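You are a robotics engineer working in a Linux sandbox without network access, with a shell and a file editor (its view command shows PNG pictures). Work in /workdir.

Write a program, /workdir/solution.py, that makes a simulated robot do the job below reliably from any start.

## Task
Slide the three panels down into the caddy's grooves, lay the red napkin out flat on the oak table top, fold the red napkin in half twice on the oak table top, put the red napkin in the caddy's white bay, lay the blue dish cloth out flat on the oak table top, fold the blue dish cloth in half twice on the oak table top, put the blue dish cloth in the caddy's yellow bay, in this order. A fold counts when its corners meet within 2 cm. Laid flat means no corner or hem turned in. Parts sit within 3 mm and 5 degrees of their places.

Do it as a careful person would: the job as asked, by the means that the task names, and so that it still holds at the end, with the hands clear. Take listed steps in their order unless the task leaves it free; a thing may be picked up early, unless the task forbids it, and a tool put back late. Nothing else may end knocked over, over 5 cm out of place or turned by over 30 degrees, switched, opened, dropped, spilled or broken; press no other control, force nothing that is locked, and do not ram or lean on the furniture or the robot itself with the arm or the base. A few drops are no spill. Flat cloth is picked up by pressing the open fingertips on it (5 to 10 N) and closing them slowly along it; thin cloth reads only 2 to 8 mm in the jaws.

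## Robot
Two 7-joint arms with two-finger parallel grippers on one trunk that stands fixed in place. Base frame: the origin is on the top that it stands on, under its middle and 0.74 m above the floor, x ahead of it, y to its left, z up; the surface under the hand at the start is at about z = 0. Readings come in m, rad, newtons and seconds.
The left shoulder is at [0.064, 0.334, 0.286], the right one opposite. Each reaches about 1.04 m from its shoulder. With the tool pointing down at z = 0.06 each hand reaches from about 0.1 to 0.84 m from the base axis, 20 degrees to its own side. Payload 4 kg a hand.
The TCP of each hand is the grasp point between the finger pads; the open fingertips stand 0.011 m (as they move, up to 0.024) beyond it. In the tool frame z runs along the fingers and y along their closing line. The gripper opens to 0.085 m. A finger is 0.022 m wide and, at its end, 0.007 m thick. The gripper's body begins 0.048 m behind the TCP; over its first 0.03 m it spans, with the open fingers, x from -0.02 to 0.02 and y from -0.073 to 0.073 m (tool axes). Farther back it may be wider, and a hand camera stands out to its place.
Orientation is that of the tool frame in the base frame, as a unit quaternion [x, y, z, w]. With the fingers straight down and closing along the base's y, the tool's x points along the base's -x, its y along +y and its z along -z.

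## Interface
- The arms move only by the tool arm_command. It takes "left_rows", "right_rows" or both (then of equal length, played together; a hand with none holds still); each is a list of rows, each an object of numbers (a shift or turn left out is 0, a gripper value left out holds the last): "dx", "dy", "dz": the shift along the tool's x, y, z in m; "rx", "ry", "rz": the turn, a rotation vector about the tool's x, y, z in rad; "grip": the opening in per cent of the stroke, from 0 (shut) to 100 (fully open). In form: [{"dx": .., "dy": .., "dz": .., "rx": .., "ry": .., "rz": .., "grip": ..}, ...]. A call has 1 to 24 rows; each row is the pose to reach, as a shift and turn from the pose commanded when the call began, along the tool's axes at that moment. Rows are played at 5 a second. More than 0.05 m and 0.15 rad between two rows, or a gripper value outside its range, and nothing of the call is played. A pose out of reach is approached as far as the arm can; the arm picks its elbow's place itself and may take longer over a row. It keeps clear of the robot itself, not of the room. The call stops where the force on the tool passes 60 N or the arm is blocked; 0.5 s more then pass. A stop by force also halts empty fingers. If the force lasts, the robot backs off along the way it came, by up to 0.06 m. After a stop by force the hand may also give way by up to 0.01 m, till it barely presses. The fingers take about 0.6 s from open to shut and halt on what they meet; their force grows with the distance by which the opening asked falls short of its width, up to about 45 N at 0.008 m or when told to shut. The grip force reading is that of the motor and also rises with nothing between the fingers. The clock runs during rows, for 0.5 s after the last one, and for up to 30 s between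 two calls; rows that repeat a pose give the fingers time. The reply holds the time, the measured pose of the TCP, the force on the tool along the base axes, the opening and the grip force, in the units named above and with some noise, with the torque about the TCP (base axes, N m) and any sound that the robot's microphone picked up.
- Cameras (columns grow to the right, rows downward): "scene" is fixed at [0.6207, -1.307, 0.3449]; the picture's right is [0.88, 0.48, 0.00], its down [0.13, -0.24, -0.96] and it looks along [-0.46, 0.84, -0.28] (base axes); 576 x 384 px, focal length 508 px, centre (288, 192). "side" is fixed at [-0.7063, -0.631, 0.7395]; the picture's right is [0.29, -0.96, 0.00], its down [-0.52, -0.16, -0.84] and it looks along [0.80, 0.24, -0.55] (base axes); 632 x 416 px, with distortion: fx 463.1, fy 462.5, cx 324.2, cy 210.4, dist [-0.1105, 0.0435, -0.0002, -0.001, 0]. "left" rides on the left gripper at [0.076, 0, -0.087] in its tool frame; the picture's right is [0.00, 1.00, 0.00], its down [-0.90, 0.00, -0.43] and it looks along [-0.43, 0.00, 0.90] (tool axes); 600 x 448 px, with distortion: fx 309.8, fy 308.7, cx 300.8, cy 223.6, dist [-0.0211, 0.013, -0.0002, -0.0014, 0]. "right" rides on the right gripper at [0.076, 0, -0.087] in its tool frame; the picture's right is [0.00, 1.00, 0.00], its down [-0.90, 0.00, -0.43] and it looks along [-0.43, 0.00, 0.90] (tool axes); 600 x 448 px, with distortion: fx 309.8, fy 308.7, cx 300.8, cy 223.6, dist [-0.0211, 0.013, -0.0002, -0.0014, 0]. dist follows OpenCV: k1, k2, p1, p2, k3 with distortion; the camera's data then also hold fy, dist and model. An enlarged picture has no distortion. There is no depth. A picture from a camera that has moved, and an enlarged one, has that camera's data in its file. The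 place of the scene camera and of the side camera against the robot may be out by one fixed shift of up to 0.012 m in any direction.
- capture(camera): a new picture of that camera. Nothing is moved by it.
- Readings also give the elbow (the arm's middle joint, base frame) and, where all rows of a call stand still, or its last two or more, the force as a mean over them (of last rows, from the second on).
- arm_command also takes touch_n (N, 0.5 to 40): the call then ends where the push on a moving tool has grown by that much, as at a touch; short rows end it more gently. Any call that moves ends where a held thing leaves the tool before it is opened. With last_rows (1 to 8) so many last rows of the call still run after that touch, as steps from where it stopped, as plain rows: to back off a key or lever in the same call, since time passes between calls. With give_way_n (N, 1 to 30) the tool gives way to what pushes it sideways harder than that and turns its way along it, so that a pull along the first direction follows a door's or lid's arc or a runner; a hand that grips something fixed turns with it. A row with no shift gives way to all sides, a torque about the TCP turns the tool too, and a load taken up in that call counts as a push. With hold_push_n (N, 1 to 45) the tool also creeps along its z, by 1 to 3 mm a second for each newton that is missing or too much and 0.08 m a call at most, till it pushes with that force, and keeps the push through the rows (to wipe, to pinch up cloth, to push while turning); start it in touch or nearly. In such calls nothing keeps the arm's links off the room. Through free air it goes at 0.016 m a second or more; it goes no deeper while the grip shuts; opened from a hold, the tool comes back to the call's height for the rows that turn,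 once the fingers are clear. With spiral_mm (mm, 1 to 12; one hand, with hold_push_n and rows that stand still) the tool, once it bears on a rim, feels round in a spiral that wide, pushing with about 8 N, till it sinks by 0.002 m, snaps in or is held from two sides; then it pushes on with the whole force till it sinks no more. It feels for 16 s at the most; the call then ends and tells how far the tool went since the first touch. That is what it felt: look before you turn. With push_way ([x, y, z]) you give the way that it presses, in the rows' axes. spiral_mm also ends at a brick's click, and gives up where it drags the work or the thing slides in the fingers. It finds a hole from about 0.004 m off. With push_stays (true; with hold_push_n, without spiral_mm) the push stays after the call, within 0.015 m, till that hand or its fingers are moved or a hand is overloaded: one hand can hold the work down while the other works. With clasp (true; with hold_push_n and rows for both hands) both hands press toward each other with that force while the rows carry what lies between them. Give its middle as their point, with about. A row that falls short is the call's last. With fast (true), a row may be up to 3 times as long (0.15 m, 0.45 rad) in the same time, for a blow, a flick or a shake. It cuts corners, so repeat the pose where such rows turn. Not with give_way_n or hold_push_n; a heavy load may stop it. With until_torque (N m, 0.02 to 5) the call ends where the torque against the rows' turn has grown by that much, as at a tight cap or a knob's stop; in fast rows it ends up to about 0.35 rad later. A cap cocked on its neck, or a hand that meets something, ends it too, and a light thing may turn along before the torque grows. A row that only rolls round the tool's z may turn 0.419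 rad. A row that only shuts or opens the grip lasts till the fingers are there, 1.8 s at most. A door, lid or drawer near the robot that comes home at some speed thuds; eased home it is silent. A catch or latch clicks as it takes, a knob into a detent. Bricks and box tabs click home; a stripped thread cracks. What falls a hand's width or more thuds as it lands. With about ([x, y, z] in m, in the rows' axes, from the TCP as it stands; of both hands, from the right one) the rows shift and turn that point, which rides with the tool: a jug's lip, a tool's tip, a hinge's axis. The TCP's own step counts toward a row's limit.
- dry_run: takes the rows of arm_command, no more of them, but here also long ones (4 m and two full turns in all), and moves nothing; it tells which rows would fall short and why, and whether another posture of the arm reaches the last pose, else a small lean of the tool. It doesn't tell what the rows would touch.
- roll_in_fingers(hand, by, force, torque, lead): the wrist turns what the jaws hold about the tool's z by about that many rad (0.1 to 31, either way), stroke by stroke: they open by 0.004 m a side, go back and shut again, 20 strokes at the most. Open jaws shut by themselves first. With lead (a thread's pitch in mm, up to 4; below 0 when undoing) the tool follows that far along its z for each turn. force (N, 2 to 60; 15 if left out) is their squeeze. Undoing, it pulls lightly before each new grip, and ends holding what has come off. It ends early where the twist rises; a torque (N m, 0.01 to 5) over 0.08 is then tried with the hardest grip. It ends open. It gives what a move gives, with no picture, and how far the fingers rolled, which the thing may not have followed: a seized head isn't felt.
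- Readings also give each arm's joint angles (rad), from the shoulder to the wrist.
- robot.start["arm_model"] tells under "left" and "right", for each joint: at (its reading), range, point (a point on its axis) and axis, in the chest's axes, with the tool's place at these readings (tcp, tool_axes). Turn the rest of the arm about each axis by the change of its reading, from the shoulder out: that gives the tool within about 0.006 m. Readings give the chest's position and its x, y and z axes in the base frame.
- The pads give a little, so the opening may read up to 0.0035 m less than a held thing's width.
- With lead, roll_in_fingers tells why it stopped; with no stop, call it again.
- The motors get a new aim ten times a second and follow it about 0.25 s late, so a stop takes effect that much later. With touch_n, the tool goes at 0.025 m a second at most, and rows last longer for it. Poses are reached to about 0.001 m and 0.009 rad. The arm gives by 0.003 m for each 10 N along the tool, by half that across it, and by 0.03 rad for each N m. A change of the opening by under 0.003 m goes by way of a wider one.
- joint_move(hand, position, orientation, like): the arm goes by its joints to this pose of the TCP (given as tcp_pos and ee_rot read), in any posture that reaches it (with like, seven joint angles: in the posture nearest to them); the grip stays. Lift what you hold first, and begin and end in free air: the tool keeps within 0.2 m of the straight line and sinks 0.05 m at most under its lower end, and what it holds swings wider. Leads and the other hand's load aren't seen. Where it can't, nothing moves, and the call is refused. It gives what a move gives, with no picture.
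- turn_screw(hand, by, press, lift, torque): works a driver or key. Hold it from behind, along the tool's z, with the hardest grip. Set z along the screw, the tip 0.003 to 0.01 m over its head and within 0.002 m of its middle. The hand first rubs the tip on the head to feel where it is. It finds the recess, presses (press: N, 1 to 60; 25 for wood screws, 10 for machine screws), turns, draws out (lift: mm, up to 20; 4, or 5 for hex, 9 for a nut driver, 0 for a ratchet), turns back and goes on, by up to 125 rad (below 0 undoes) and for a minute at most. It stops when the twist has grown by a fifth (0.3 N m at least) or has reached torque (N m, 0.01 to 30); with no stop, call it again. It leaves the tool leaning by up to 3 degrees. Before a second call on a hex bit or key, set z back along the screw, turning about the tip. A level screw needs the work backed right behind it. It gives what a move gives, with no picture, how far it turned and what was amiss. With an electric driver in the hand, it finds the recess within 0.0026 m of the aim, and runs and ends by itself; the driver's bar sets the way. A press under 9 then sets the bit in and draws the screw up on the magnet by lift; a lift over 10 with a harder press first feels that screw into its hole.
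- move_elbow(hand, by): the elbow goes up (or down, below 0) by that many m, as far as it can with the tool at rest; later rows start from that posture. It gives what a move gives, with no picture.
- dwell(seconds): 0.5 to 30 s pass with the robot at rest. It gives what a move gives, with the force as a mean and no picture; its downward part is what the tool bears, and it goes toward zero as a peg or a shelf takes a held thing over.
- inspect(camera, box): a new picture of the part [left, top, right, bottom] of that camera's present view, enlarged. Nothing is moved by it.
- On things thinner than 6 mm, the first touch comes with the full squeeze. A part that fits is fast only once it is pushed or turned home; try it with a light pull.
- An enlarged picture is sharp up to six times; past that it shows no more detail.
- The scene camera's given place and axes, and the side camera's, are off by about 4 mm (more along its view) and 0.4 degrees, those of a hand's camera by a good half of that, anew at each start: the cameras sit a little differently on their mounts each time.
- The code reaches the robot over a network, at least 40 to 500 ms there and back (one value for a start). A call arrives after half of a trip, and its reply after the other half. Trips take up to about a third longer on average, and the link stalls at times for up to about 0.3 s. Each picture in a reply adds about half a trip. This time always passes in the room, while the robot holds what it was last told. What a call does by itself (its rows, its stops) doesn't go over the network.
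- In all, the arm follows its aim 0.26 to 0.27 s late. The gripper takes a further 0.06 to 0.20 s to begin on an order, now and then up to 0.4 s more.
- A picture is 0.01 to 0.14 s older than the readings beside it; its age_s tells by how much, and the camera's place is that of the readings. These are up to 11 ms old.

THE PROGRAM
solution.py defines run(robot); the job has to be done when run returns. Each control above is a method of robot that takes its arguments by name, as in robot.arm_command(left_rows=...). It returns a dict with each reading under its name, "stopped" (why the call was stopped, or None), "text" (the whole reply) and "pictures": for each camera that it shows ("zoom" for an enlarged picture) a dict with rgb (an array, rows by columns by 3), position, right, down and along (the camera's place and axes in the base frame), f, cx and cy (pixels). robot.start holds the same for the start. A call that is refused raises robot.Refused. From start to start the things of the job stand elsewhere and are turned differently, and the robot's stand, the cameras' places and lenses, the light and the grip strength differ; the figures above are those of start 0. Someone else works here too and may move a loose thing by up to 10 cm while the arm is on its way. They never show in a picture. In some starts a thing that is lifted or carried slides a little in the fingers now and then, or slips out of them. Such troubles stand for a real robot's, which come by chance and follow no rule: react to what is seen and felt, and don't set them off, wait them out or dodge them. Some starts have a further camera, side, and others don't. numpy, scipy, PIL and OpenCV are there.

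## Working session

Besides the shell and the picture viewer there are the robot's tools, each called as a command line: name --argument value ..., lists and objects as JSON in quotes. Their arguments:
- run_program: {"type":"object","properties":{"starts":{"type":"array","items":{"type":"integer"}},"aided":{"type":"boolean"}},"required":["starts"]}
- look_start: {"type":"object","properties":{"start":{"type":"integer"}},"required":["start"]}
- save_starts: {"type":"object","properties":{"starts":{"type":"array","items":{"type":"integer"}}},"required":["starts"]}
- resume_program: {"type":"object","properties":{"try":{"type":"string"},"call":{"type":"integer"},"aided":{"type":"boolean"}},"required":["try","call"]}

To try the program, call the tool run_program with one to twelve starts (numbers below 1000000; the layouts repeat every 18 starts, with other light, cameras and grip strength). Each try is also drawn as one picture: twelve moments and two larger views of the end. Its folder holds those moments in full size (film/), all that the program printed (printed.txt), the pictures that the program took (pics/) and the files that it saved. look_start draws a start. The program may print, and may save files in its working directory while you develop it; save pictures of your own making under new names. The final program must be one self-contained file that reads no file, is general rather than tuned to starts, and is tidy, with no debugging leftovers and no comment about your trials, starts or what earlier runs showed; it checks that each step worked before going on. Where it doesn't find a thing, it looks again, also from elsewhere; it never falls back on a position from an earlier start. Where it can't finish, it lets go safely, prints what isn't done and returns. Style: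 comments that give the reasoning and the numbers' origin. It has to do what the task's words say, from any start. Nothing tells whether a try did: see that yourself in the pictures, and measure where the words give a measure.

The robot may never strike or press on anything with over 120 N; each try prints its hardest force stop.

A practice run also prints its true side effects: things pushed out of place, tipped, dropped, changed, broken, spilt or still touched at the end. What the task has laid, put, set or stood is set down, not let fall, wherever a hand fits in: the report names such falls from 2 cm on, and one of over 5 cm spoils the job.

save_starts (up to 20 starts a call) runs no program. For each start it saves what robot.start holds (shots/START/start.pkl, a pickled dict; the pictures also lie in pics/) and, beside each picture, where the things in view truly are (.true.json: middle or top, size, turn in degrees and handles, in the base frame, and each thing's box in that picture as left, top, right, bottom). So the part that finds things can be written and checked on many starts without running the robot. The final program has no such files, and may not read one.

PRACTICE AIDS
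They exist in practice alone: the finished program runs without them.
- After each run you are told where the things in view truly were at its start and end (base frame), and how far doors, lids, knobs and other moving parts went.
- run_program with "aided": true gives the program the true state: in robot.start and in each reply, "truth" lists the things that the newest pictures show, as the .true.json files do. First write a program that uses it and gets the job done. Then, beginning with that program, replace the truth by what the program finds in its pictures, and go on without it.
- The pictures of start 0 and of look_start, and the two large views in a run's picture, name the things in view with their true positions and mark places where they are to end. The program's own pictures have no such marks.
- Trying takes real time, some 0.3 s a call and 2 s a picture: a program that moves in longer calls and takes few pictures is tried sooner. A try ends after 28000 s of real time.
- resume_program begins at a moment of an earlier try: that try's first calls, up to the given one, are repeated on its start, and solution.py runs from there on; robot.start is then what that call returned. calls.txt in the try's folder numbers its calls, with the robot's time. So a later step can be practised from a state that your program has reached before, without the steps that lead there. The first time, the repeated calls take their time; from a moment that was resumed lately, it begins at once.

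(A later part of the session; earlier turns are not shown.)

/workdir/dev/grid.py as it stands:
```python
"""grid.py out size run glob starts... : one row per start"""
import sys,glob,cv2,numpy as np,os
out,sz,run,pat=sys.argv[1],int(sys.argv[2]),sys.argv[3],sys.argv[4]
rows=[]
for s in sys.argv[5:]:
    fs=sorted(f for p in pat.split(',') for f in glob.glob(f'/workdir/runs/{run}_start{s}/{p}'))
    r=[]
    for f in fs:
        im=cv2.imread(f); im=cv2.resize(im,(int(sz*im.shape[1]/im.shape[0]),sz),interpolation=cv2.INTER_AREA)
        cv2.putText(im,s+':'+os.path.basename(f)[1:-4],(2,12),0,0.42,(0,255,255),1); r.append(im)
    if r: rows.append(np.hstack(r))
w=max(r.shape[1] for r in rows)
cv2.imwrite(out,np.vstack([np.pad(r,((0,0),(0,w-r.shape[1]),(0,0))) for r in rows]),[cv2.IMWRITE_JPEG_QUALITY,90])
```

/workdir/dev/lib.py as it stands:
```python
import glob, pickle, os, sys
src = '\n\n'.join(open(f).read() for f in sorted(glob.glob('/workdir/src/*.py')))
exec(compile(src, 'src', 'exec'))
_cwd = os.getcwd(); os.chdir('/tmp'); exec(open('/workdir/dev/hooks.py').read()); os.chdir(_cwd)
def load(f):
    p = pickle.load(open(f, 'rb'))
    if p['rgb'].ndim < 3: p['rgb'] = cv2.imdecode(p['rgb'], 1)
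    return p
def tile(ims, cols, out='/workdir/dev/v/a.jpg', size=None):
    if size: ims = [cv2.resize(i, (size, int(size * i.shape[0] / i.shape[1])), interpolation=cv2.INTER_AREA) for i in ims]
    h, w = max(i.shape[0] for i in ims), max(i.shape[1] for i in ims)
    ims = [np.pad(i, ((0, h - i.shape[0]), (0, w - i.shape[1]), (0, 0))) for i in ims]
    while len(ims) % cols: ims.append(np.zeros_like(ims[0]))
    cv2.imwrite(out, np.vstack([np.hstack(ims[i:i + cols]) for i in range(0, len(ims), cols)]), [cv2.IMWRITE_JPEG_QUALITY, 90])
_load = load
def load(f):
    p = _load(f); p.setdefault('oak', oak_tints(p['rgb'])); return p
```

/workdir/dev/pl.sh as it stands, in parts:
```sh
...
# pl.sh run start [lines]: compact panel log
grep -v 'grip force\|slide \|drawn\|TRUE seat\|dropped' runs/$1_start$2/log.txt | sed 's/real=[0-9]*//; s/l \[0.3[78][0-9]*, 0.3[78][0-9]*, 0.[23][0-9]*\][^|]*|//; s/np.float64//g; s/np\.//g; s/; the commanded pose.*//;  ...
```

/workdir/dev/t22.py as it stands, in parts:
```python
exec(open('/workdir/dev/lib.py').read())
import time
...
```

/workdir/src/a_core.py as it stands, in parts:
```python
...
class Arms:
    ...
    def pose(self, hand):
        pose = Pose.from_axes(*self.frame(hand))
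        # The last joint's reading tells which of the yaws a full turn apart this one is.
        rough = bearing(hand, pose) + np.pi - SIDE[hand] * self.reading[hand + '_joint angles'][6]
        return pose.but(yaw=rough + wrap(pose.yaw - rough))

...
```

run_program --starts '[46,47,48,49,50,51,52,53,54,55,56,57]'

```text
start 46: the program ran to its end; ended at 779 s after 311 calls; force stops 0; side effects: none; picture: runs/019_start46/film.png
truly, at the start (base frame, m): linen caddy middle [0.192, -0.543, 0.02], turned -89.0 degrees; caddy panel middle [0.09, -0.777, 0.043], turned -13.0 degrees; caddy panel middle [0.08, -0.822, 0.043], turned -13.0 degrees; caddy panel middle [0.069, -0.867, 0.043], turned -13.0 degrees; red napkin middle [0.359, 0.245, 0.013]; oak table top top [0.33, -0.28, 0.0], turned 90.0 degrees; caddy's white bay top [0.095, -0.545, 0.008], turned -89.0 degrees; blue dish cloth middle [0.346, -0.815, 0.021]; caddy's yellow bay top [0.29, -0.542, 0.008], turned -89.0 degrees
truly, at the end (base frame, m): linen caddy middle [0.189, -0.545, 0.02], turned -89.0 degrees; caddy panel middle [-0.006, -0.549, 0.041], turned -89.0 degrees; caddy panel middle [0.189, -0.546, 0.041], turned -89.0 degrees; caddy panel middle [0.384, -0.542, 0.041], turned -89.0 degrees; red napkin middle [0.073, -0.531, 0.029]; oak table top top [0.33, -0.28, 0.0], turned 90.0 degrees; caddy's white bay top [0.091, -0.547, 0.008], turned -89.0 degrees; blue dish cloth middle [0.334, 0.014, 0.003]; caddy's yellow bay top [0.286, -0.543, 0.008], turned -89.0 degrees
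blue time

start 47: the program ran to its end; ended at 1425 s after 544 calls; force stops 0; side effects: linen napkin on the floor; picture: runs/019_start47/film.png
truly, at the start (base frame, m): linen caddy middle [0.185, -0.557, 0.02], turned -88.0 degrees; caddy panel middle [0.09, -0.786, 0.043], turned -17.0 degrees; caddy panel middle [0.076, -0.83, 0.043], turned -17.0 degrees; caddy panel middle [0.062, -0.874, 0.043], turned -17.0 degrees; red napkin middle [0.364, 0.289, 0.015]; oak table top top [0.33, -0.28, 0.0], turned 90.0 degrees; caddy's white bay top [0.087, -0.561, 0.008], turned -88.0 degrees; blue dish cloth middle [0.391, -0.848, 0.019]; caddy's yellow bay top [0.282, -0.554, 0.008], turned -88.0 degrees
truly, at the end (base frame, m): linen caddy middle [0.188, -0.559, 0.02], turned -88.0 degrees; caddy panel middle [-0.007, -0.566, 0.041], turned -88.0 degrees; caddy panel middle [0.188, -0.559, 0.041], turned -88.0 degrees; caddy panel middle [0.383, -0.553, 0.041], turned -88.0 degrees; red napkin middle [0.433, 0.547, -0.725]; oak table top top [0.33, -0.28, 0.0], turned 90.0 degrees; caddy's white bay top [0.091, -0.562, 0.008], turned -88.0 degrees; blue dish cloth middle [0.397, 0.0, 0.004]; caddy's yellow bay top [0.286, -0.556, 0.008], turned -88.0 degrees
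truly, parts that move: white praline box inner wall turns from 90 (shut) to 0 (open) degrees: 0 at the start, 0 to 0 on the way, 0 at the end; white praline box front wall turns from 90 (shut) to 0 (open) degrees: -0 at the start, -0 to -0 on the way, -0 at the end; white praline box right front ear turns from 90 (shut) to 0 (open) degrees: -0 at the start, -0 to -0 on the way, -0 at the end; door lever turns from 0 (shut) to 40 (open) degrees: -0 at the start, -0 to -0 on the way, -0 at the end; white praline box right side turns from 90 (shut) to 0 (open) degrees: 0 at the start, 0 to 0 on the way, 0 at the end
red it is not to be seen
blue it has not come to lie in its bay, neatly folded

start 48: the program ran to its end; ended at 1568 s after 542 calls; force stops 0; side effects: none; picture: runs/019_start48/film.png
truly, at the start (base frame, m): linen caddy middle [0.197, -0.573, 0.02], turned -85.0 degrees; caddy panel middle [0.065, -0.765, 0.043], turned -4.0 degrees; caddy panel middle [0.062, -0.811, 0.043], turned -4.0 degrees; caddy panel middle [0.059, -0.856, 0.043], turned -4.0 degrees; red napkin middle [0.396, 0.182, 0.012]; oak table top top [0.33, -0.28, 0.0], turned 90.0 degrees; caddy's white bay top [0.1, -0.581, 0.008], turned -85.0 degrees; blue dish cloth middle [0.322, -0.874, 0.015]; caddy's yellow bay top [0.294, -0.565, 0.008], turned -85.0 degrees
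truly, at the end (base frame, m): linen caddy middle [0.198, -0.577, 0.02], turned -85.0 degrees; caddy panel middle [0.003, -0.593, 0.041], turned -86.0 degrees; caddy panel middle [0.198, -0.578, 0.041], turned -86.0 degrees; caddy panel middle [0.392, -0.562, 0.041], turned -86.0 degrees; red napkin middle [0.118, -0.582, 0.022]; oak table top top [0.33, -0.28, 0.0], turned 90.0 degrees; caddy's white bay top [0.1, -0.585, 0.008], turned -85.0 degrees; blue dish cloth middle [0.397, -0.001, 0.003]; caddy's yellow bay top [0.295, -0.57, 0.008], turned -85.0 degrees
truly, parts that move: door lever turns from 0 (shut) to 40 (open) degrees: -0 at the start, -0 to -0 on the way, -0 at the end
blue it has not come to lie in its bay, neatly folded

start 49: the program ran to its end; ended at 1359 s after 523 calls; force stops 0; side effects: none; picture: runs/019_start49/film.png
truly, at the start (base frame, m): linen caddy middle [0.209, -0.55, 0.02], turned -83.0 degrees; caddy panel middle [0.077, -0.779, 0.043], turned 4.0 degrees; caddy panel middle [0.081, -0.825, 0.043], turned 4.0 degrees; caddy panel middle [0.084, -0.871, 0.043], turned 4.0 degrees; red napkin middle [0.396, 0.241, 0.015]; oak table top top [0.33, -0.28, 0.0], turned 90.0 degrees; caddy's white bay top [0.112, -0.562, 0.008], turned -83.0 degrees; blue dish cloth middle [0.331, -0.828, 0.02]; caddy's yellow bay top [0.306, -0.538, 0.008], turned -83.0 degrees
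truly, at the end (base frame, m): linen caddy middle [0.213, -0.552, 0.02], turned -83.0 degrees; caddy panel middle [0.02, -0.578, 0.041], turned -83.0 degrees; caddy panel middle [0.213, -0.552, 0.041], turned -83.0 degrees; caddy panel middle [0.407, -0.527, 0.041], turned -82.0 degrees; red napkin middle [0.397, -0.003, 0.002]; oak table top top [0.33, -0.28, 0.0], turned 90.0 degrees; caddy's white bay top [0.117, -0.565, 0.008], turned -83.0 degrees; blue dish cloth middle [0.331, -0.828, 0.02]; caddy's yellow bay top [0.31, -0.54, 0.008], turned -83.0 degrees
red it has not come to lie in its bay, neatly folded
blue time

start 50: the program ran to its end; ended at 1184 s after 441 calls; force stops 0; side effects: none; picture: runs/019_start50/film.png
truly, at the start (base frame, m): linen caddy middle [0.189, -0.55, 0.02], turned -92.0 degrees; caddy panel middle [0.103, -0.726, 0.043], turned -12.0 degrees; caddy panel middle [0.093, -0.771, 0.043], turned -12.0 degrees; caddy panel middle [0.083, -0.816, 0.043], turned -12.0 degrees; red napkin middle [0.402, 0.253, 0.015]; oak table top top [0.33, -0.28, 0.0], turned 90.0 degrees; caddy's white bay top [0.092, -0.547, 0.008], turned -92.0 degrees; blue dish cloth middle [0.316, -0.839, 0.019]; caddy's yellow bay top [0.287, -0.553, 0.008], turned -92.0 degrees
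truly, at the end (base frame, m): linen caddy middle [0.188, -0.55, 0.02], turned -92.0 degrees; caddy panel middle [-0.006, -0.543, 0.041], turned -92.0 degrees; caddy panel middle [0.188, -0.551, 0.041], turned -92.0 degrees; caddy panel middle [0.383, -0.558, 0.041], turned -92.0 degrees; red napkin middle [0.396, 0.0, 0.002]; oak table top top [0.33, -0.28, 0.0], turned 90.0 degrees; caddy's white bay top [0.091, -0.547, 0.008], turned -92.0 degrees; blue dish cloth middle [0.316, -0.839, 0.019]; caddy's yellow bay top [0.286, -0.554, 0.008], turned -92.0 degrees
red it has not come to lie in its bay, neatly folded
blue time

start 51: the program ran to its end; ended at 1176 s after 449 calls; force stops 0; side effects: none; picture: runs/019_start51/film.png
truly, at the start (base frame, m): linen caddy middle [0.165, -0.578, 0.02], turned -84.0 degrees; caddy panel middle [0.089, -0.768, 0.043], turned -14.0 degrees; caddy panel middle [0.078, -0.813, 0.043], turned -14.0 degrees; caddy panel middle [0.067, -0.858, 0.043], turned -14.0 degrees; red napkin middle [0.377, 0.233, 0.015]; oak table top top [0.33, -0.28, 0.0], turned 90.0 degrees; caddy's white bay top [0.068, -0.587, 0.008], turned -84.0 degrees; blue dish cloth middle [0.369, -0.843, 0.024]; caddy's yellow bay top [0.262, -0.568, 0.008], turned -84.0 degrees
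truly, at the end (base frame, m): linen caddy middle [0.171, -0.582, 0.02], turned -84.0 degrees; caddy panel middle [-0.023, -0.602, 0.041], turned -84.0 degrees; caddy panel middle [0.171, -0.582, 0.041], turned -84.0 degrees; caddy panel middle [0.366, -0.562, 0.041], turned -84.0 degrees; red napkin middle [0.396, 0.002, 0.002]; oak table top top [0.33, -0.28, 0.0], turned 90.0 degrees; caddy's white bay top [0.074, -0.592, 0.008], turned -84.0 degrees; blue dish cloth middle [0.369, -0.843, 0.024]; caddy's yellow bay top [0.268, -0.572, 0.008], turned -84.0 degrees
truly, parts that move: white praline box front wall turns from 90 (shut) to 0 (open) degrees: -0 at the start, -0 to -0 on the way, -0 at the end; white praline box inner wall turns from 90 (shut) to 0 (open) degrees: 0 at the start, 0 to 0 on the way, 0 at the end; white praline box wall top turns from 90 (shut) to 0 (open) degrees: -0 at the start, -0 to -0 on the way, -0 at the end; white praline box right front ear turns from 90 (shut) to 0 (open) degrees: -0 at the start, -0 to -0 on the way, -0 at the end
red it has not come to lie in its bay, neatly folded
blue time

start 52: the program ran to its end; ended at 1226 s after 477 calls; force stops 0; side effects: none; picture: runs/019_start52/film.png
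truly, at the start (base frame, m): linen caddy middle [0.244, -0.529, 0.02], turned 94.0 degrees; caddy panel middle [0.063, -0.76, 0.043], turned -5.0 degrees; caddy panel middle [0.059, -0.805, 0.043], turned -5.0 degrees; caddy panel middle [0.055, -0.851, 0.043], turned -5.0 degrees; red napkin middle [0.365, 0.314, 0.015]; oak table top top [0.33, -0.28, 0.0], turned 90.0 degrees; caddy's white bay top [0.341, -0.522, 0.008], turned 94.0 degrees; blue dish cloth middle [0.331, -0.828, 0.02]; caddy's yellow bay top [0.147, -0.535, 0.008], turned 94.0 degrees
truly, at the end (base frame, m): linen caddy middle [0.247, -0.532, 0.02], turned 94.0 degrees; caddy panel middle [0.052, -0.545, 0.041], turned -86.0 degrees; caddy panel middle [0.247, -0.532, 0.041], turned -86.0 degrees; caddy panel middle [0.442, -0.519, 0.041], turned -86.0 degrees; red napkin middle [0.396, 0.0, 0.002]; oak table top top [0.33, -0.28, 0.0], turned 90.0 degrees; caddy's white bay top [0.344, -0.525, 0.008], turned 94.0 degrees; blue dish cloth middle [0.331, -0.828, 0.02]; caddy's yellow bay top [0.15, -0.538, 0.008], turned 94.0 degrees
truly, parts that move: white praline box front wall turns from 90 (shut) to 0 (open) degrees: -0 at the start, -0 to -0 on the way, -0 at the end; white praline box wall top turns from 90 (shut) to 0 (open) degrees: -0 at the start, -0 to -0 on the way, -0 at the end; white praline box inner wall turns from 90 (shut) to 0 (open) degrees: 0 at the start, 0 to 0 on the way, 0 at the end; white praline box right front ear turns from 90 (shut) to 0 (open) degrees: -0 at the start, -0 to -0 on the way, -0 at the end; white praline box right side turns from 90 (shut) to 0 (open) degrees: 0 at the start, 0 to 0 on the way, 0 at the end
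red it has not come to lie in its bay, neatly folded
blue time

start 53: the program ran to its end; ended at 1334 s after 500 calls; force stops 0; side effects: none; picture: runs/019_start53/film.png
truly, at the start (base frame, m): linen caddy middle [0.203, -0.545, 0.02], turned 104.0 degrees; caddy panel middle [0.079, -0.748, 0.043], turned 7.0 degrees; caddy panel middle [0.085, -0.793, 0.043], turned 7.0 degrees; caddy panel middle [0.09, -0.839, 0.043], turned 7.0 degrees; red napkin middle [0.287, 0.281, 0.014]; oak table top top [0.33, -0.28, 0.0], turned 90.0 degrees; caddy's white bay top [0.298, -0.521, 0.008], turned 104.0 degrees; blue dish cloth middle [0.331, -0.828, 0.02]; caddy's yellow bay top [0.109, -0.569, 0.008], turned 104.0 degrees
truly, at the end (base frame, m): linen caddy middle [0.208, -0.545, 0.02], turned 104.0 degrees; caddy panel middle [0.019, -0.594, 0.041], turned -76.0 degrees; caddy panel middle [0.208, -0.546, 0.041], turned -76.0 degrees; caddy panel middle [0.397, -0.496, 0.041], turned -76.0 degrees; red napkin middle [0.395, -0.003, 0.003]; oak table top top [0.33, -0.28, 0.0], turned 90.0 degrees; caddy's white bay top [0.302, -0.521, 0.008], turned 104.0 degrees; blue dish cloth middle [0.331, -0.828, 0.02]; caddy's yellow bay top [0.114, -0.569, 0.008], turned 104.0 degrees
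truly, parts that move: door lever turns from 0 (shut) to 40 (open) degrees: -0 at the start, -0 to -0 on the way, -0 at the end; white praline box wall top turns from 90 (shut) to 0 (open) degrees: -0 at the start, -0 to -0 on the way, -0 at the end; white praline box front wall turns from 90 (shut) to 0 (open) degrees: -0 at the start, -0 to -0 on the way, -0 at the end; white praline box inner wall turns from 90 (shut) to 0 (open) degrees: 0 at the start, 0 to 0 on the way, 0 at the end; white praline box right front ear turns from 90 (shut) to 0 (open) degrees: -0 at the start, -0 to -0 on the way, -0 at the end; white praline box right side turns from 90 (shut) to 0 (open) degrees: 0 at the start, 0 to 0 on the way, 0 at the end
red it has not come to lie in its bay, neatly folded
blue time

start 54: the program ran to its end; ended at 1396 s after 465 calls; force stops 0; side effects: none; picture: runs/019_start54/film.png
truly, at the start (base frame, m): linen caddy middle [0.188, -0.547, 0.02], turned -83.0 degrees; caddy panel middle [0.091, -0.759, 0.043], turned -19.0 degrees; caddy panel middle [0.076, -0.802, 0.043], turned -19.0 degrees; caddy panel middle [0.062, -0.846, 0.043], turned -19.0 degrees; red napkin middle [0.369, 0.272, 0.014]; oak table top top [0.33, -0.28, 0.0], turned 90.0 degrees; caddy's white bay top [0.092, -0.56, 0.008], turned -83.0 degrees; blue dish cloth middle [0.403, -0.829, 0.019]; caddy's yellow bay top [0.285, -0.535, 0.008], turned -83.0 degrees
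truly, at the end (base frame, m): linen caddy middle [0.187, -0.55, 0.02], turned -83.0 degrees; caddy panel middle [-0.006, -0.575, 0.041], turned -83.0 degrees; caddy panel middle [0.188, -0.55, 0.041], turned -83.0 degrees; caddy panel middle [0.38, -0.526, 0.041], turned -83.0 degrees; red napkin middle [0.397, 0.0, 0.002]; oak table top top [0.33, -0.28, 0.0], turned 90.0 degrees; caddy's white bay top [0.09, -0.562, 0.008], turned -83.0 degrees; blue dish cloth middle [0.403, -0.829, 0.019]; caddy's yellow bay top [0.284, -0.537, 0.008], turned -83.0 degrees
red it has not come to lie in its bay, neatly folded
blue time

start 55: the program ran to its end; ended at 1166 s after 463 calls; force stops 0; side effects: none; picture: runs/019_start55/film.png
truly, at the start (base frame, m): linen caddy middle [0.19, -0.547, 0.02], turned -84.0 degrees; caddy panel middle [0.091, -0.776, 0.043], turned 9.0 degrees; caddy panel middle [0.099, -0.821, 0.043], turned 9.0 degrees; caddy panel middle [0.106, -0.867, 0.043], turned 9.0 degrees; red napkin middle [0.362, 0.302, 0.015]; oak table top top [0.33, -0.28, 0.0], turned 90.0 degrees; caddy's white bay top [0.093, -0.557, 0.008], turned -84.0 degrees; blue dish cloth middle [0.375, -0.843, 0.019]; caddy's yellow bay top [0.287, -0.537, 0.008], turned -84.0 degrees
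truly, at the end (base frame, m): linen caddy middle [0.189, -0.55, 0.02], turned -84.0 degrees; caddy panel middle [-0.005, -0.569, 0.041], turned -84.0 degrees; caddy panel middle [0.189, -0.55, 0.041], turned -84.0 degrees; caddy panel middle [0.383, -0.532, 0.041], turned -84.0 degrees; red napkin middle [0.4, -0.002, 0.001]; oak table top top [0.33, -0.28, 0.0], turned 90.0 degrees; caddy's white bay top [0.092, -0.559, 0.008], turned -84.0 degrees; blue dish cloth middle [0.437, 0.001, 0.006]; caddy's yellow bay top [0.286, -0.541, 0.008], turned -84.0 degrees
truly, parts that move: door lever turns from 0 (shut) to 40 (open) degrees: -0 at the start, -0 to -0 on the way, -0 at the end
red it has not come to lie in its bay, neatly folded
blue time

start 56: the program ran to its end; ended at 1574 s after 530 calls; force stops 0; side effects: none; picture: runs/019_start56/film.png
truly, at the start (base frame, m): linen caddy middle [0.202, -0.557, 0.02], turned -81.0 degrees; caddy panel middle [0.105, -0.768, 0.043], turned -2.0 degrees; caddy panel middle [0.103, -0.814, 0.043], turned -2.0 degrees; caddy panel middle [0.102, -0.86, 0.043], turned -2.0 degrees; red napkin middle [0.389, 0.311, 0.014]; oak table top top [0.33, -0.28, 0.0], turned 90.0 degrees; caddy's white bay top [0.106, -0.572, 0.008], turned -81.0 degrees; blue dish cloth middle [0.336, -0.821, 0.017]; caddy's yellow bay top [0.299, -0.543, 0.008], turned -81.0 degrees
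truly, at the end (base frame, m): linen caddy middle [0.203, -0.56, 0.02], turned -82.0 degrees; caddy panel middle [0.011, -0.588, 0.041], turned -82.0 degrees; caddy panel middle [0.203, -0.561, 0.041], turned -82.0 degrees; caddy panel middle [0.396, -0.532, 0.041], turned -82.0 degrees; red napkin middle [0.136, -0.552, 0.033]; oak table top top [0.33, -0.28, 0.0], turned 90.0 degrees; caddy's white bay top [0.107, -0.575, 0.008], turned -82.0 degrees; blue dish cloth middle [0.395, -0.002, 0.002]; caddy's yellow bay top [0.3, -0.546, 0.008], turned -82.0 degrees
truly, parts that move: door lever turns from 0 (shut) to 40 (open) degrees: -0 at the start, -0 to -0 on the way, -0 at the end
blue it has not come to lie in its bay, neatly folded

start 57: the program ran to its end; ended at 972 s after 359 calls; force stops 0; side effects: none; picture: runs/019_start57/film.png
truly, at the start (base frame, m): linen caddy middle [0.165, -0.546, 0.02], turned -90.0 degrees; caddy panel middle [0.071, -0.73, 0.043], turned 18.0 degrees; caddy panel middle [0.085, -0.774, 0.043], turned 18.0 degrees; caddy panel middle [0.099, -0.818, 0.043], turned 18.0 degrees; red napkin middle [0.329, 0.259, 0.014]; oak table top top [0.33, -0.23, 0.0], turned 90.0 degrees; caddy's white bay top [0.068, -0.547, 0.008], turned -90.0 degrees; blue dish cloth middle [0.364, -0.823, 0.017]; caddy's yellow bay top [0.263, -0.546, 0.008], turned -90.0 degrees
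truly, at the end (base frame, m): linen caddy middle [0.175, -0.55, 0.02], turned -90.0 degrees; caddy panel middle [-0.02, -0.552, 0.041], turned -90.0 degrees; caddy panel middle [0.176, -0.55, 0.041], turned 91.0 degrees; caddy panel middle [0.37, -0.549, 0.041], turned -89.0 degrees; red napkin middle [0.327, 0.005, 0.009]; oak table top top [0.33, -0.23, 0.0], turned 90.0 degrees; caddy's white bay top [0.078, -0.551, 0.008], turned -90.0 degrees; blue dish cloth middle [0.364, -0.823, 0.017]; caddy's yellow bay top [0.273, -0.55, 0.008], turned -90.0 degrees
truly, parts that move: white praline box back wall turns from 90 (shut) to 0 (open) degrees: -0 at the start, -0 to -0 on the way, -0 at the end; white praline box inner wall turns from 90 (shut) to 0 (open) degrees: 0 at the start, 0 to 0 on the way, 0 at the end; white praline box wall top turns from 90 (shut) to 0 (open) degrees: -0 at the start, -0 to -0 on the way, -0 at the end; white praline box front wall turns from 90 (shut) to 0 (open) degrees: -0 at the start, -0 to -0 on the way, -0 at the end; door lever turns from 0 (shut) to 40 (open) degrees: -0 at the start, -0 to -0 on the way, -0 at the end; white praline box right front ear turns from 90 (shut) to 0 (open) degrees: -0 at the start, -0 to -0 on the way, -0 at the end; white praline box right side turns from 90 (shut) to 0 (open) degrees: 0 at the start, 0 to 0 on the way, 0 at the end
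red time
blue time
```

```bash
cd /workdir; for s in 46 47 48 49 50 51 52 53 54 55 56 57; do echo "== $s"; grep TROUBLE runs/019_start$s/log.txt | sed 's/^#[0-9]* t=[0-9]* //' | cut -c1-200 | sort | uniq -c | sort -rn | head -4; done; sed -n '/PANELS DONE/,$p' runs/019_start49/log.txt | cut -c1-250 | head -30
```

```text
== 46
      2 TROUBLE a pinch missed
== 47
     76 TROUBLE no way past the other arm
      1 TROUBLE a pinch missed
== 48
     76 TROUBLE no way past the other arm
      1 TROUBLE the panel has slid down in the fingers
      1 TROUBLE stopped in row 19 (right hand): the held thing left the tool; the commanded pose is now the measured one
      1 TROUBLE a corner has slipped
== 49
     76 TROUBLE no way past the other arm
      1 TROUBLE stopped in row 3 (right hand): the held thing left the tool; the commanded pose is now the measured one
      1 TROUBLE stopped in row 20 (right hand): the held thing left the tool; the commanded pose is now the measured one
      1 TROUBLE stopped in row 12 (right hand): the held thing left the tool; the commanded pose is now the measured one
== 50
     76 TROUBLE no way past the other arm
== 51
     77 TROUBLE no way past the other arm
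== 52
     75 TROUBLE no way past the other arm
== 53
     70 TROUBLE no way past the other arm
== 54
     74 TROUBLE no way past the other arm
== 55
     77 TROUBLE no way past the other arm
      1 TROUBLE a pinch missed
== 56
     75 TROUBLE no way past the other arm
== 57
      1 TROUBLE stopped in row 3 (right hand): the held thing left the tool; the commanded pose is now the measured one
#158 t=311 PANELS DONE
#164 t=324 RESULT 021_red folds -1 A230 
#168 t=339 pinched real=518 l [0.363, 0.17, 0.025] w0.0018 F[-1.2, -0.5, 6.6] j0.2 | r [0.399, -0.48, 0.301] w0.0850 F[-0.2, -0.8, 0.6] j0.2
#175 t=355 RESULT 022_reddrag folds -1 A508 
#179 t=370 pinched real=593 l [0.382, 0.11, 0.025] w0.0022 F[-0.3, -0.6, 8.4] j0.2 | r [0.53, -0.022, 0.025] w0.0019 F[-1.5, -0.6, 7.1] j-0.0
#186 t=391 RESULT 023_redspread folds -1 A715 s 250 270 279 276 m 10 3 27 0 b 10 26 53 8 g4
#191 t=409 pinched real=694 l [0.305, 0.111, 0.025] w0.0022 F[1.7, -7.4, 7.5] j-0.0 | r [0.311, -0.115, 0.025] w0.0022 F[-0.1, 7.8, 8.3] j-0.1
#199 t=430 RESULT 024_redspread folds 0 A724 s 268 276 269 268 m 16 11 22 2 b 13 14 49 11 g2
#203 t=441 pinched real=770 l [0.506, 0.002, 0.025] w0.0021 F[1.4, -0.7, 5.8] j0.3 | r [0.282, -0.005, 0.025] w0.0022 F[0.0, 1.0, 6.1] j-0.2
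#204 t=445 lifted real=785 l [0.28, 0.114, 0.184] w0.0021 F[0.4, 0.1, -0.2] j0.9 | r [0.279, -0.111, 0.183] w0.0022 F[-0.3, 0.7, 0.3] j-0.5
#210 t=457 RESULT 026_redfold1 folds 1 A381 s 139 277 138 275 m 6 4 1 11 b 11 8 7 13 g2
#210 t=457 TROUBLE no way past the other arm
#210 t=457  real=825 l [0.38, 0.379, 0.301] w0.0848 F[0.2, -1.1, -0.3] j0.8 | r [0.353, 0.0, 0.5] w0.0845 F[0.1, 1.0, 0.7] j-0.2
#214 t=469 RESULT 027_redfold2A folds 1 A380 s 140 277 136 275 m 6 4 0 10 b 12 7 7 11 g2
#214 t=469 TROUBLE no way past the other arm
#214 t=469  real=840 l [0.38, 0.379, 0.3] w0.0848 F[0.2, -0.4, -0.3] j0.8 | r [0.353, -0.001, 0.5] w0.0845 F[-0.5, 0.1, -0.1] j-0.3
#218 t=481 RESULT 028_redfold2A folds 1 A381 s 139 277 138 275 m 6 4 -0 11 b 11 6 6 11 g2
#218 t=481 TROUBLE no way past the other arm
#218 t=481  real=857 l [0.38, 0.38, 0.3] w0.0848 F[-0.1, 0.0, -0.3] j0.8 | r [0.352, 0.0, 0.5] w0.0845 F[0.3, -0.8, 1.0] j-0.3
#222 t=493 RESULT 029_redfold2A folds 1 A380 s 139 277 137 275 m 6 4 0 11 b 13 7 7 12 g2
#222 t=493 TROUBLE no way past the other arm
#222 t=493  real=872 l [0.38, 0.379, 0.299] w0.0848 F[0.6, -0.9, 0.3] j0.8 | r [0.353, -0.001, 0.5] w0.0845 F[-0.3, 0.5, -0.2] j-0.3
#226 t=505 RESULT 030_redfold2A folds 1 A381 s 139 276 137 276 m 7 3 0 11 b 11 7 7 11 g2
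#226 t=505 TROUBLE no way past the other arm
#226 t=505  real=887 l [0.38, 0.38, 0.3] w0.0848 F[-0.1, 0.7, 1.0] j0.8 | r [0.353, 0.0, 0.499] w0.0845 F[-0.4, 0.1, 0.5] j-0.3
#230 t=516 RESULT 031_redfold2A folds 1 A380 s 139 277 137 275 m 6 4 0 11 b 12 7 7 13 g2
#230 t=516 TROUBLE no way past the other arm
#230 t=516  real=902 l [0.38, 0.38, 0.3] w0.0848 F[0.1, 0.1, 1.3] j0.8 | r [0.354, -0.0, 0.499] w0.0845 F[-0.1, -0.4, -0.1] j-0.3
#234 t=526 RESULT 032_redfold2A folds 1 A381 s 139 277 137 275 m 6 4 1 10 b 11 7 7 11 g2
#234 t=526 TROUBLE no way past the other arm
```

```bash
cd /workdir; cat > dev/cl.sh <<'E'
#!/bin/bash
# cl.sh run start [lines]: compact cloth log
sed -n '/PANELS DONE/,$p' runs/$1_start$2/log.txt | grep -v '  real=\|lifted\|PANELS' | sed 's/^#[0-9]* t=//; s/RESULT //; s/; the commanded pose.*//; s/pinched real=[0-9]* l .*\] w\(0.0[0-9]*\) F.*| r .*\] w\(0.0[0-9]*\) F.*/P(\1,\2)/; s/P(0.08[0-9]*,/P(/; s/,0.08[0-9]*)/)/; s/folds /f/' | awk '/ P\(/{p=p" "$2; next}{print $0 p; p=""}' | sed 's/P(0.0/(./g; s/,0.0/,./g' | cut -c1-170 | head -${3:-40}
E
chmod +x dev/cl.sh; for s in 46 47 48 56 57; do echo == $s; dev/cl.sh 019 $s 60 | grep -v "no way\|fold2. f1" | head -22; done
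```

```text
== 46
174 009_red f-1 A252 
205 010_reddrag f-1 A452  (.026)
237 011_redspread f-1 A532 s 247 209 276 208 m 23 1 3 26 b 22 19 8 50 g2 (.025,.026)
269 012_redspread f-1 A606 s 267 217 268 249 m 15 16 4 22 b 16 14 9 54 g11 (.024,.023)
316 013_redspread f0 A701 s 264 276 271 265 m 31 14 16 6 b 76 10 12 10 g7 (.021,.024)
349 015_redfold1 f1 A380 s 136 276 138 277 m 10 2 1 4 b 10 9 8 10 g2 (.020,.022)
387 017_redfold2D f-1 A230  (.018,.021)
406 TROUBLE a pinch missed (.022,.004)
423 018_redspread f-1 A233 
450 019_reddrag f-1 A316  (.027)
499 020_redspread f-1 A381  (.021,.023)
542 021_redspread f0 A702 s 266 271 276 266 m 10 20 18 17 b 10 11 18 13 g5 (.030,.022)
571 023_redfold1 f1 A374 s 138 277 138 268 m 9 2 1 11 b 13 9 6 11 g2 (.021,.021)
623 025_redfold2D f2 A186 s 136 137 135 136 m 2 2 3 7 b 7 9 9 16 g2 (.059,.059)
642 hover 0.7536231884057971 (.047)
646 in bay real=1511 l [0.38, 0.48, 0.3] w0.0852 F[-0.5, -0.8, 0.8] j-0.6 | r [0.093, -0.59, 0.044] w0.0024 F[0.5, 0.2, -0.5] j0.7
652 UNTWIST right [-0.78, -0.347, 0.771, 1.759, 0.04, 1.628, 1.525]
655 UNTWISTED [-1.836, -0.192, 0.094, 1.751, -0.171, 1.651, 1.922]
656 BAY extent 101 sides 124 178 middle [-0.01, 0.015]
678 032_blue f-1 A239 
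691 TROUBLE a pinch missed (.000)
711 036_blue f-1 A250 
== 47
163 009_red f-1 A241 
194 010_reddrag f-1 A439  (.024)
234 011_redspread f-1 A519 s 226 200 283 221 m 22 8 19 6 b 24 11 11 8 g12 (.026,.032)
279 012_redspread f0 A728 s 269 275 274 266 m 4 13 15 17 b 13 12 22 26 g2 (.016,.024)
306 014_redfold1 f1 A370 s 135 271 138 278 m 13 0 1 10 b 11 11 8 11 g2 (.019,.020)
350 016_redfold2D f-1 A203  (.025,.020)
372 TROUBLE a pinch missed (.029,.001)
395 UNTWIST right [-0.234, 0.489, 1.169, 1.189, -0.396, 1.539, -0.286]
400 UNTWISTED [-0.838, 0.347, 0.072, 1.155, 0.099, 1.489, -0.667]
452 028_blue f-1 A252 
482 029_bluedrag f-1 A333  (.024)
514 030_bluespread f-1 A619  (.027,.029)
553 031_bluespread f0 A751 s 280 271 267 280 m 12 11 -0 8 b 27 12 8 10 g3 (.025,.019)
585 033_bluefold1 f1 A397 s 142 282 142 275 m 7 -0 4 9 b 12 9 9 19 g2 (.021,.027)
795 UNTWIST left [1.157, 0.155, 1.504, 1.85, -0.157, 1.285, -0.4]
800 UNTWISTED [-0.038, 0.058, 0.131, 1.826, -0.01, 1.265, -0.613]
== 48
225 010_red f-1 A281 
261 011_redspread f-1 A503  (.030,.079)
278 ['stopped in row 3 (right hand): the held thing left the tool (.018,.085)
285 TROUBLE a corner has slipped
308 012_redspread f-1 A315 
349 013_redspread f0 A712 s 266 274 264 264 m 6 8 3 4 b 8 11 8 17 g3 (.017,.020)
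384 015_redfold1 f1 A376 s 134 276 134 282 m 3 3 1 5 b 7 9 8 10 g2 (.021,.054)
430 017_redfold2D f2 A185 s 152 124 130 140 m 7 4 4 3 b 7 10 15 9 g2 (.051,.054)
451 hover 0.7342657342657343 (.023)
456 in bay real=1013 l [0.381, 0.48, 0.3] w0.0852 F[0.0, 0.7, 0.1] j0.9 | r [0.102, -0.629, 0.044] w0.0023 F[-0.6, 0.5, -0.5] j0.4
465 BAY extent 96 sides 167 140 middle [0.005, 0.0]
489 024_blue f-1 A257 
525 025_bluedrag f-1 A278  (.023)
560 026_bluespread f-1 A564  (.028,.027)
601 027_bluespread f0 A757 s 276 273 274 278 m 6 0 4 12 b 10 7 9 11 g1 (.033,.022)
636 029_bluefold1 f1 A393 s 141 280 137 281 m 6 -2 1 4 b 9 8 8 8 g2 (.057,.024)
== 56
192 009_red f-1 A220 
221 010_reddrag f-1 A408  (.025)
263 UNTWIST left [1.164, 0.26, 1.646, 1.869, -0.278, 1.302, -0.229] (.032,.019)
268 UNTWISTED [-0.087, 0.063, 0.077, 1.82, -0.005, 1.264, -0.621]
269 011_redspread f-1 A663 s 277 229 250 286 m 25 11 -8 10 b 21 11 15 10 g14
315 012_redspread f0 A723 s 270 269 270 277 m 33 8 1 12 b 14 9 10 12 g2 (.019,.040)
348 014_redfold1 f1 A377 s 136 278 137 273 m 9 1 1 7 b 8 8 8 10 g1 (.018,.020)
391 016_redfold2D f2 A194 s 154 134 134 138 m 8 9 3 6 b 11 9 14 10 g5 (.020,.027)
412 hover 0.524822695035461 (.019)
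418 in bay real=852 l [0.38, 0.48, 0.3] w0.0850 F[0.6, -0.7, 0.9] j0.2 | r [0.112, -0.622, 0.044] w0.0019 F[0.4, 0.6, -0.6] j0.3
426 BAY extent 137 sides 214 131 middle [0.027, 0.019]
454 023_blue f-1 A308 
488 024_bluedrag f-1 A381  (.026)
532 025_bluespread f-1 A446  (.028,.029)
568 026_bluespread f-1 A715 s 279 266 263 280 m 1 41 1 22 b 8 14 13 35 g7 (.034,.035)
610 027_bluespread f0 A751 s 279 272 271 282 m 12 8 8 17 b 13 10 12 11 g2 (.025,.021)
645 029_bluefold1 f1 A385 s 139 280 138 276 m 8 2 2 6 b 9 7 9 10 g1 (.023,.024)
== 57
526 027_red f-1 A243 
554 028_reddrag f-1 A259  (.020)
600 029_redspread f-1 A269  (.025,.025)
632 030_reddrag f-1 A388  (.045)
673 031_redspread f-1 A546  (.034,.031)
723 032_redspread f0 A703 s 260 263 276 278 m 16 0 36 12 b 11 11 35 13 g2 (.027,.043)
756 034_redfold1 f1 A366 s 139 278 128 270 m 5 3 1 9 b 11 8 15 13 g2 (.021,.022)
816 036_redfold2D f2 A198 s 140 139 146 138 m 2 1 8 6 b 7 7 22 14 g1 (.037,.069)
829 ['stopped in row 3 (right hand): the held thing left the tool (.059)
829 TROUBLE stopped in row 3 (right hand): the held thing left the tool
842 037_red f-1 A197 s 138 138 146 139 m 1 0 8 7 b 7 5 21 11 g2
880 038_redspread f-1 A279  (.019)
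911 039_reddrag f-1 A244  (.033)
947 040_redspread f-1 A292  (.027,.022)
968 044_blue f-1 A266 
972 END real=1856
```

```bash
cd /workdir; python3 dev/grid.py dev/v/a.jpg 230 019 'x*_red*fold1*.jpg,x*zten*.jpg,x*zhang*.jpg,x*zcarry*,x*zhover*,x*redbay*' 46 48 56; python3 - <<'E'
exec(open('/workdir/dev/lib.py').read())
rows = []
for s in (46, 48, 56):
    fs = sorted(glob.glob('runs/019_start%d/x*' % s)); j = [i for i, f in enumerate(fs) if 'redbay' in f][0]; i = [i for i, f in enumerate(fs) if 'redfold1' in f][-1]
    r = []
    for f in fs[i:j + 1]:
        im = cv2.imread(f); im = cv2.resize(im, (int(280 * im.shape[1] / im.shape[0]), 280), interpolation=cv2.INTER_AREA); cv2.putText(im, os.path.basename(f)[1:-4], (2, 12), 0, 0.45, (0, 255, 255), 1); r.append(im)
    rows.append(np.hstack(r))
tile(rows, 1)
E
```

```text
(no output)
```

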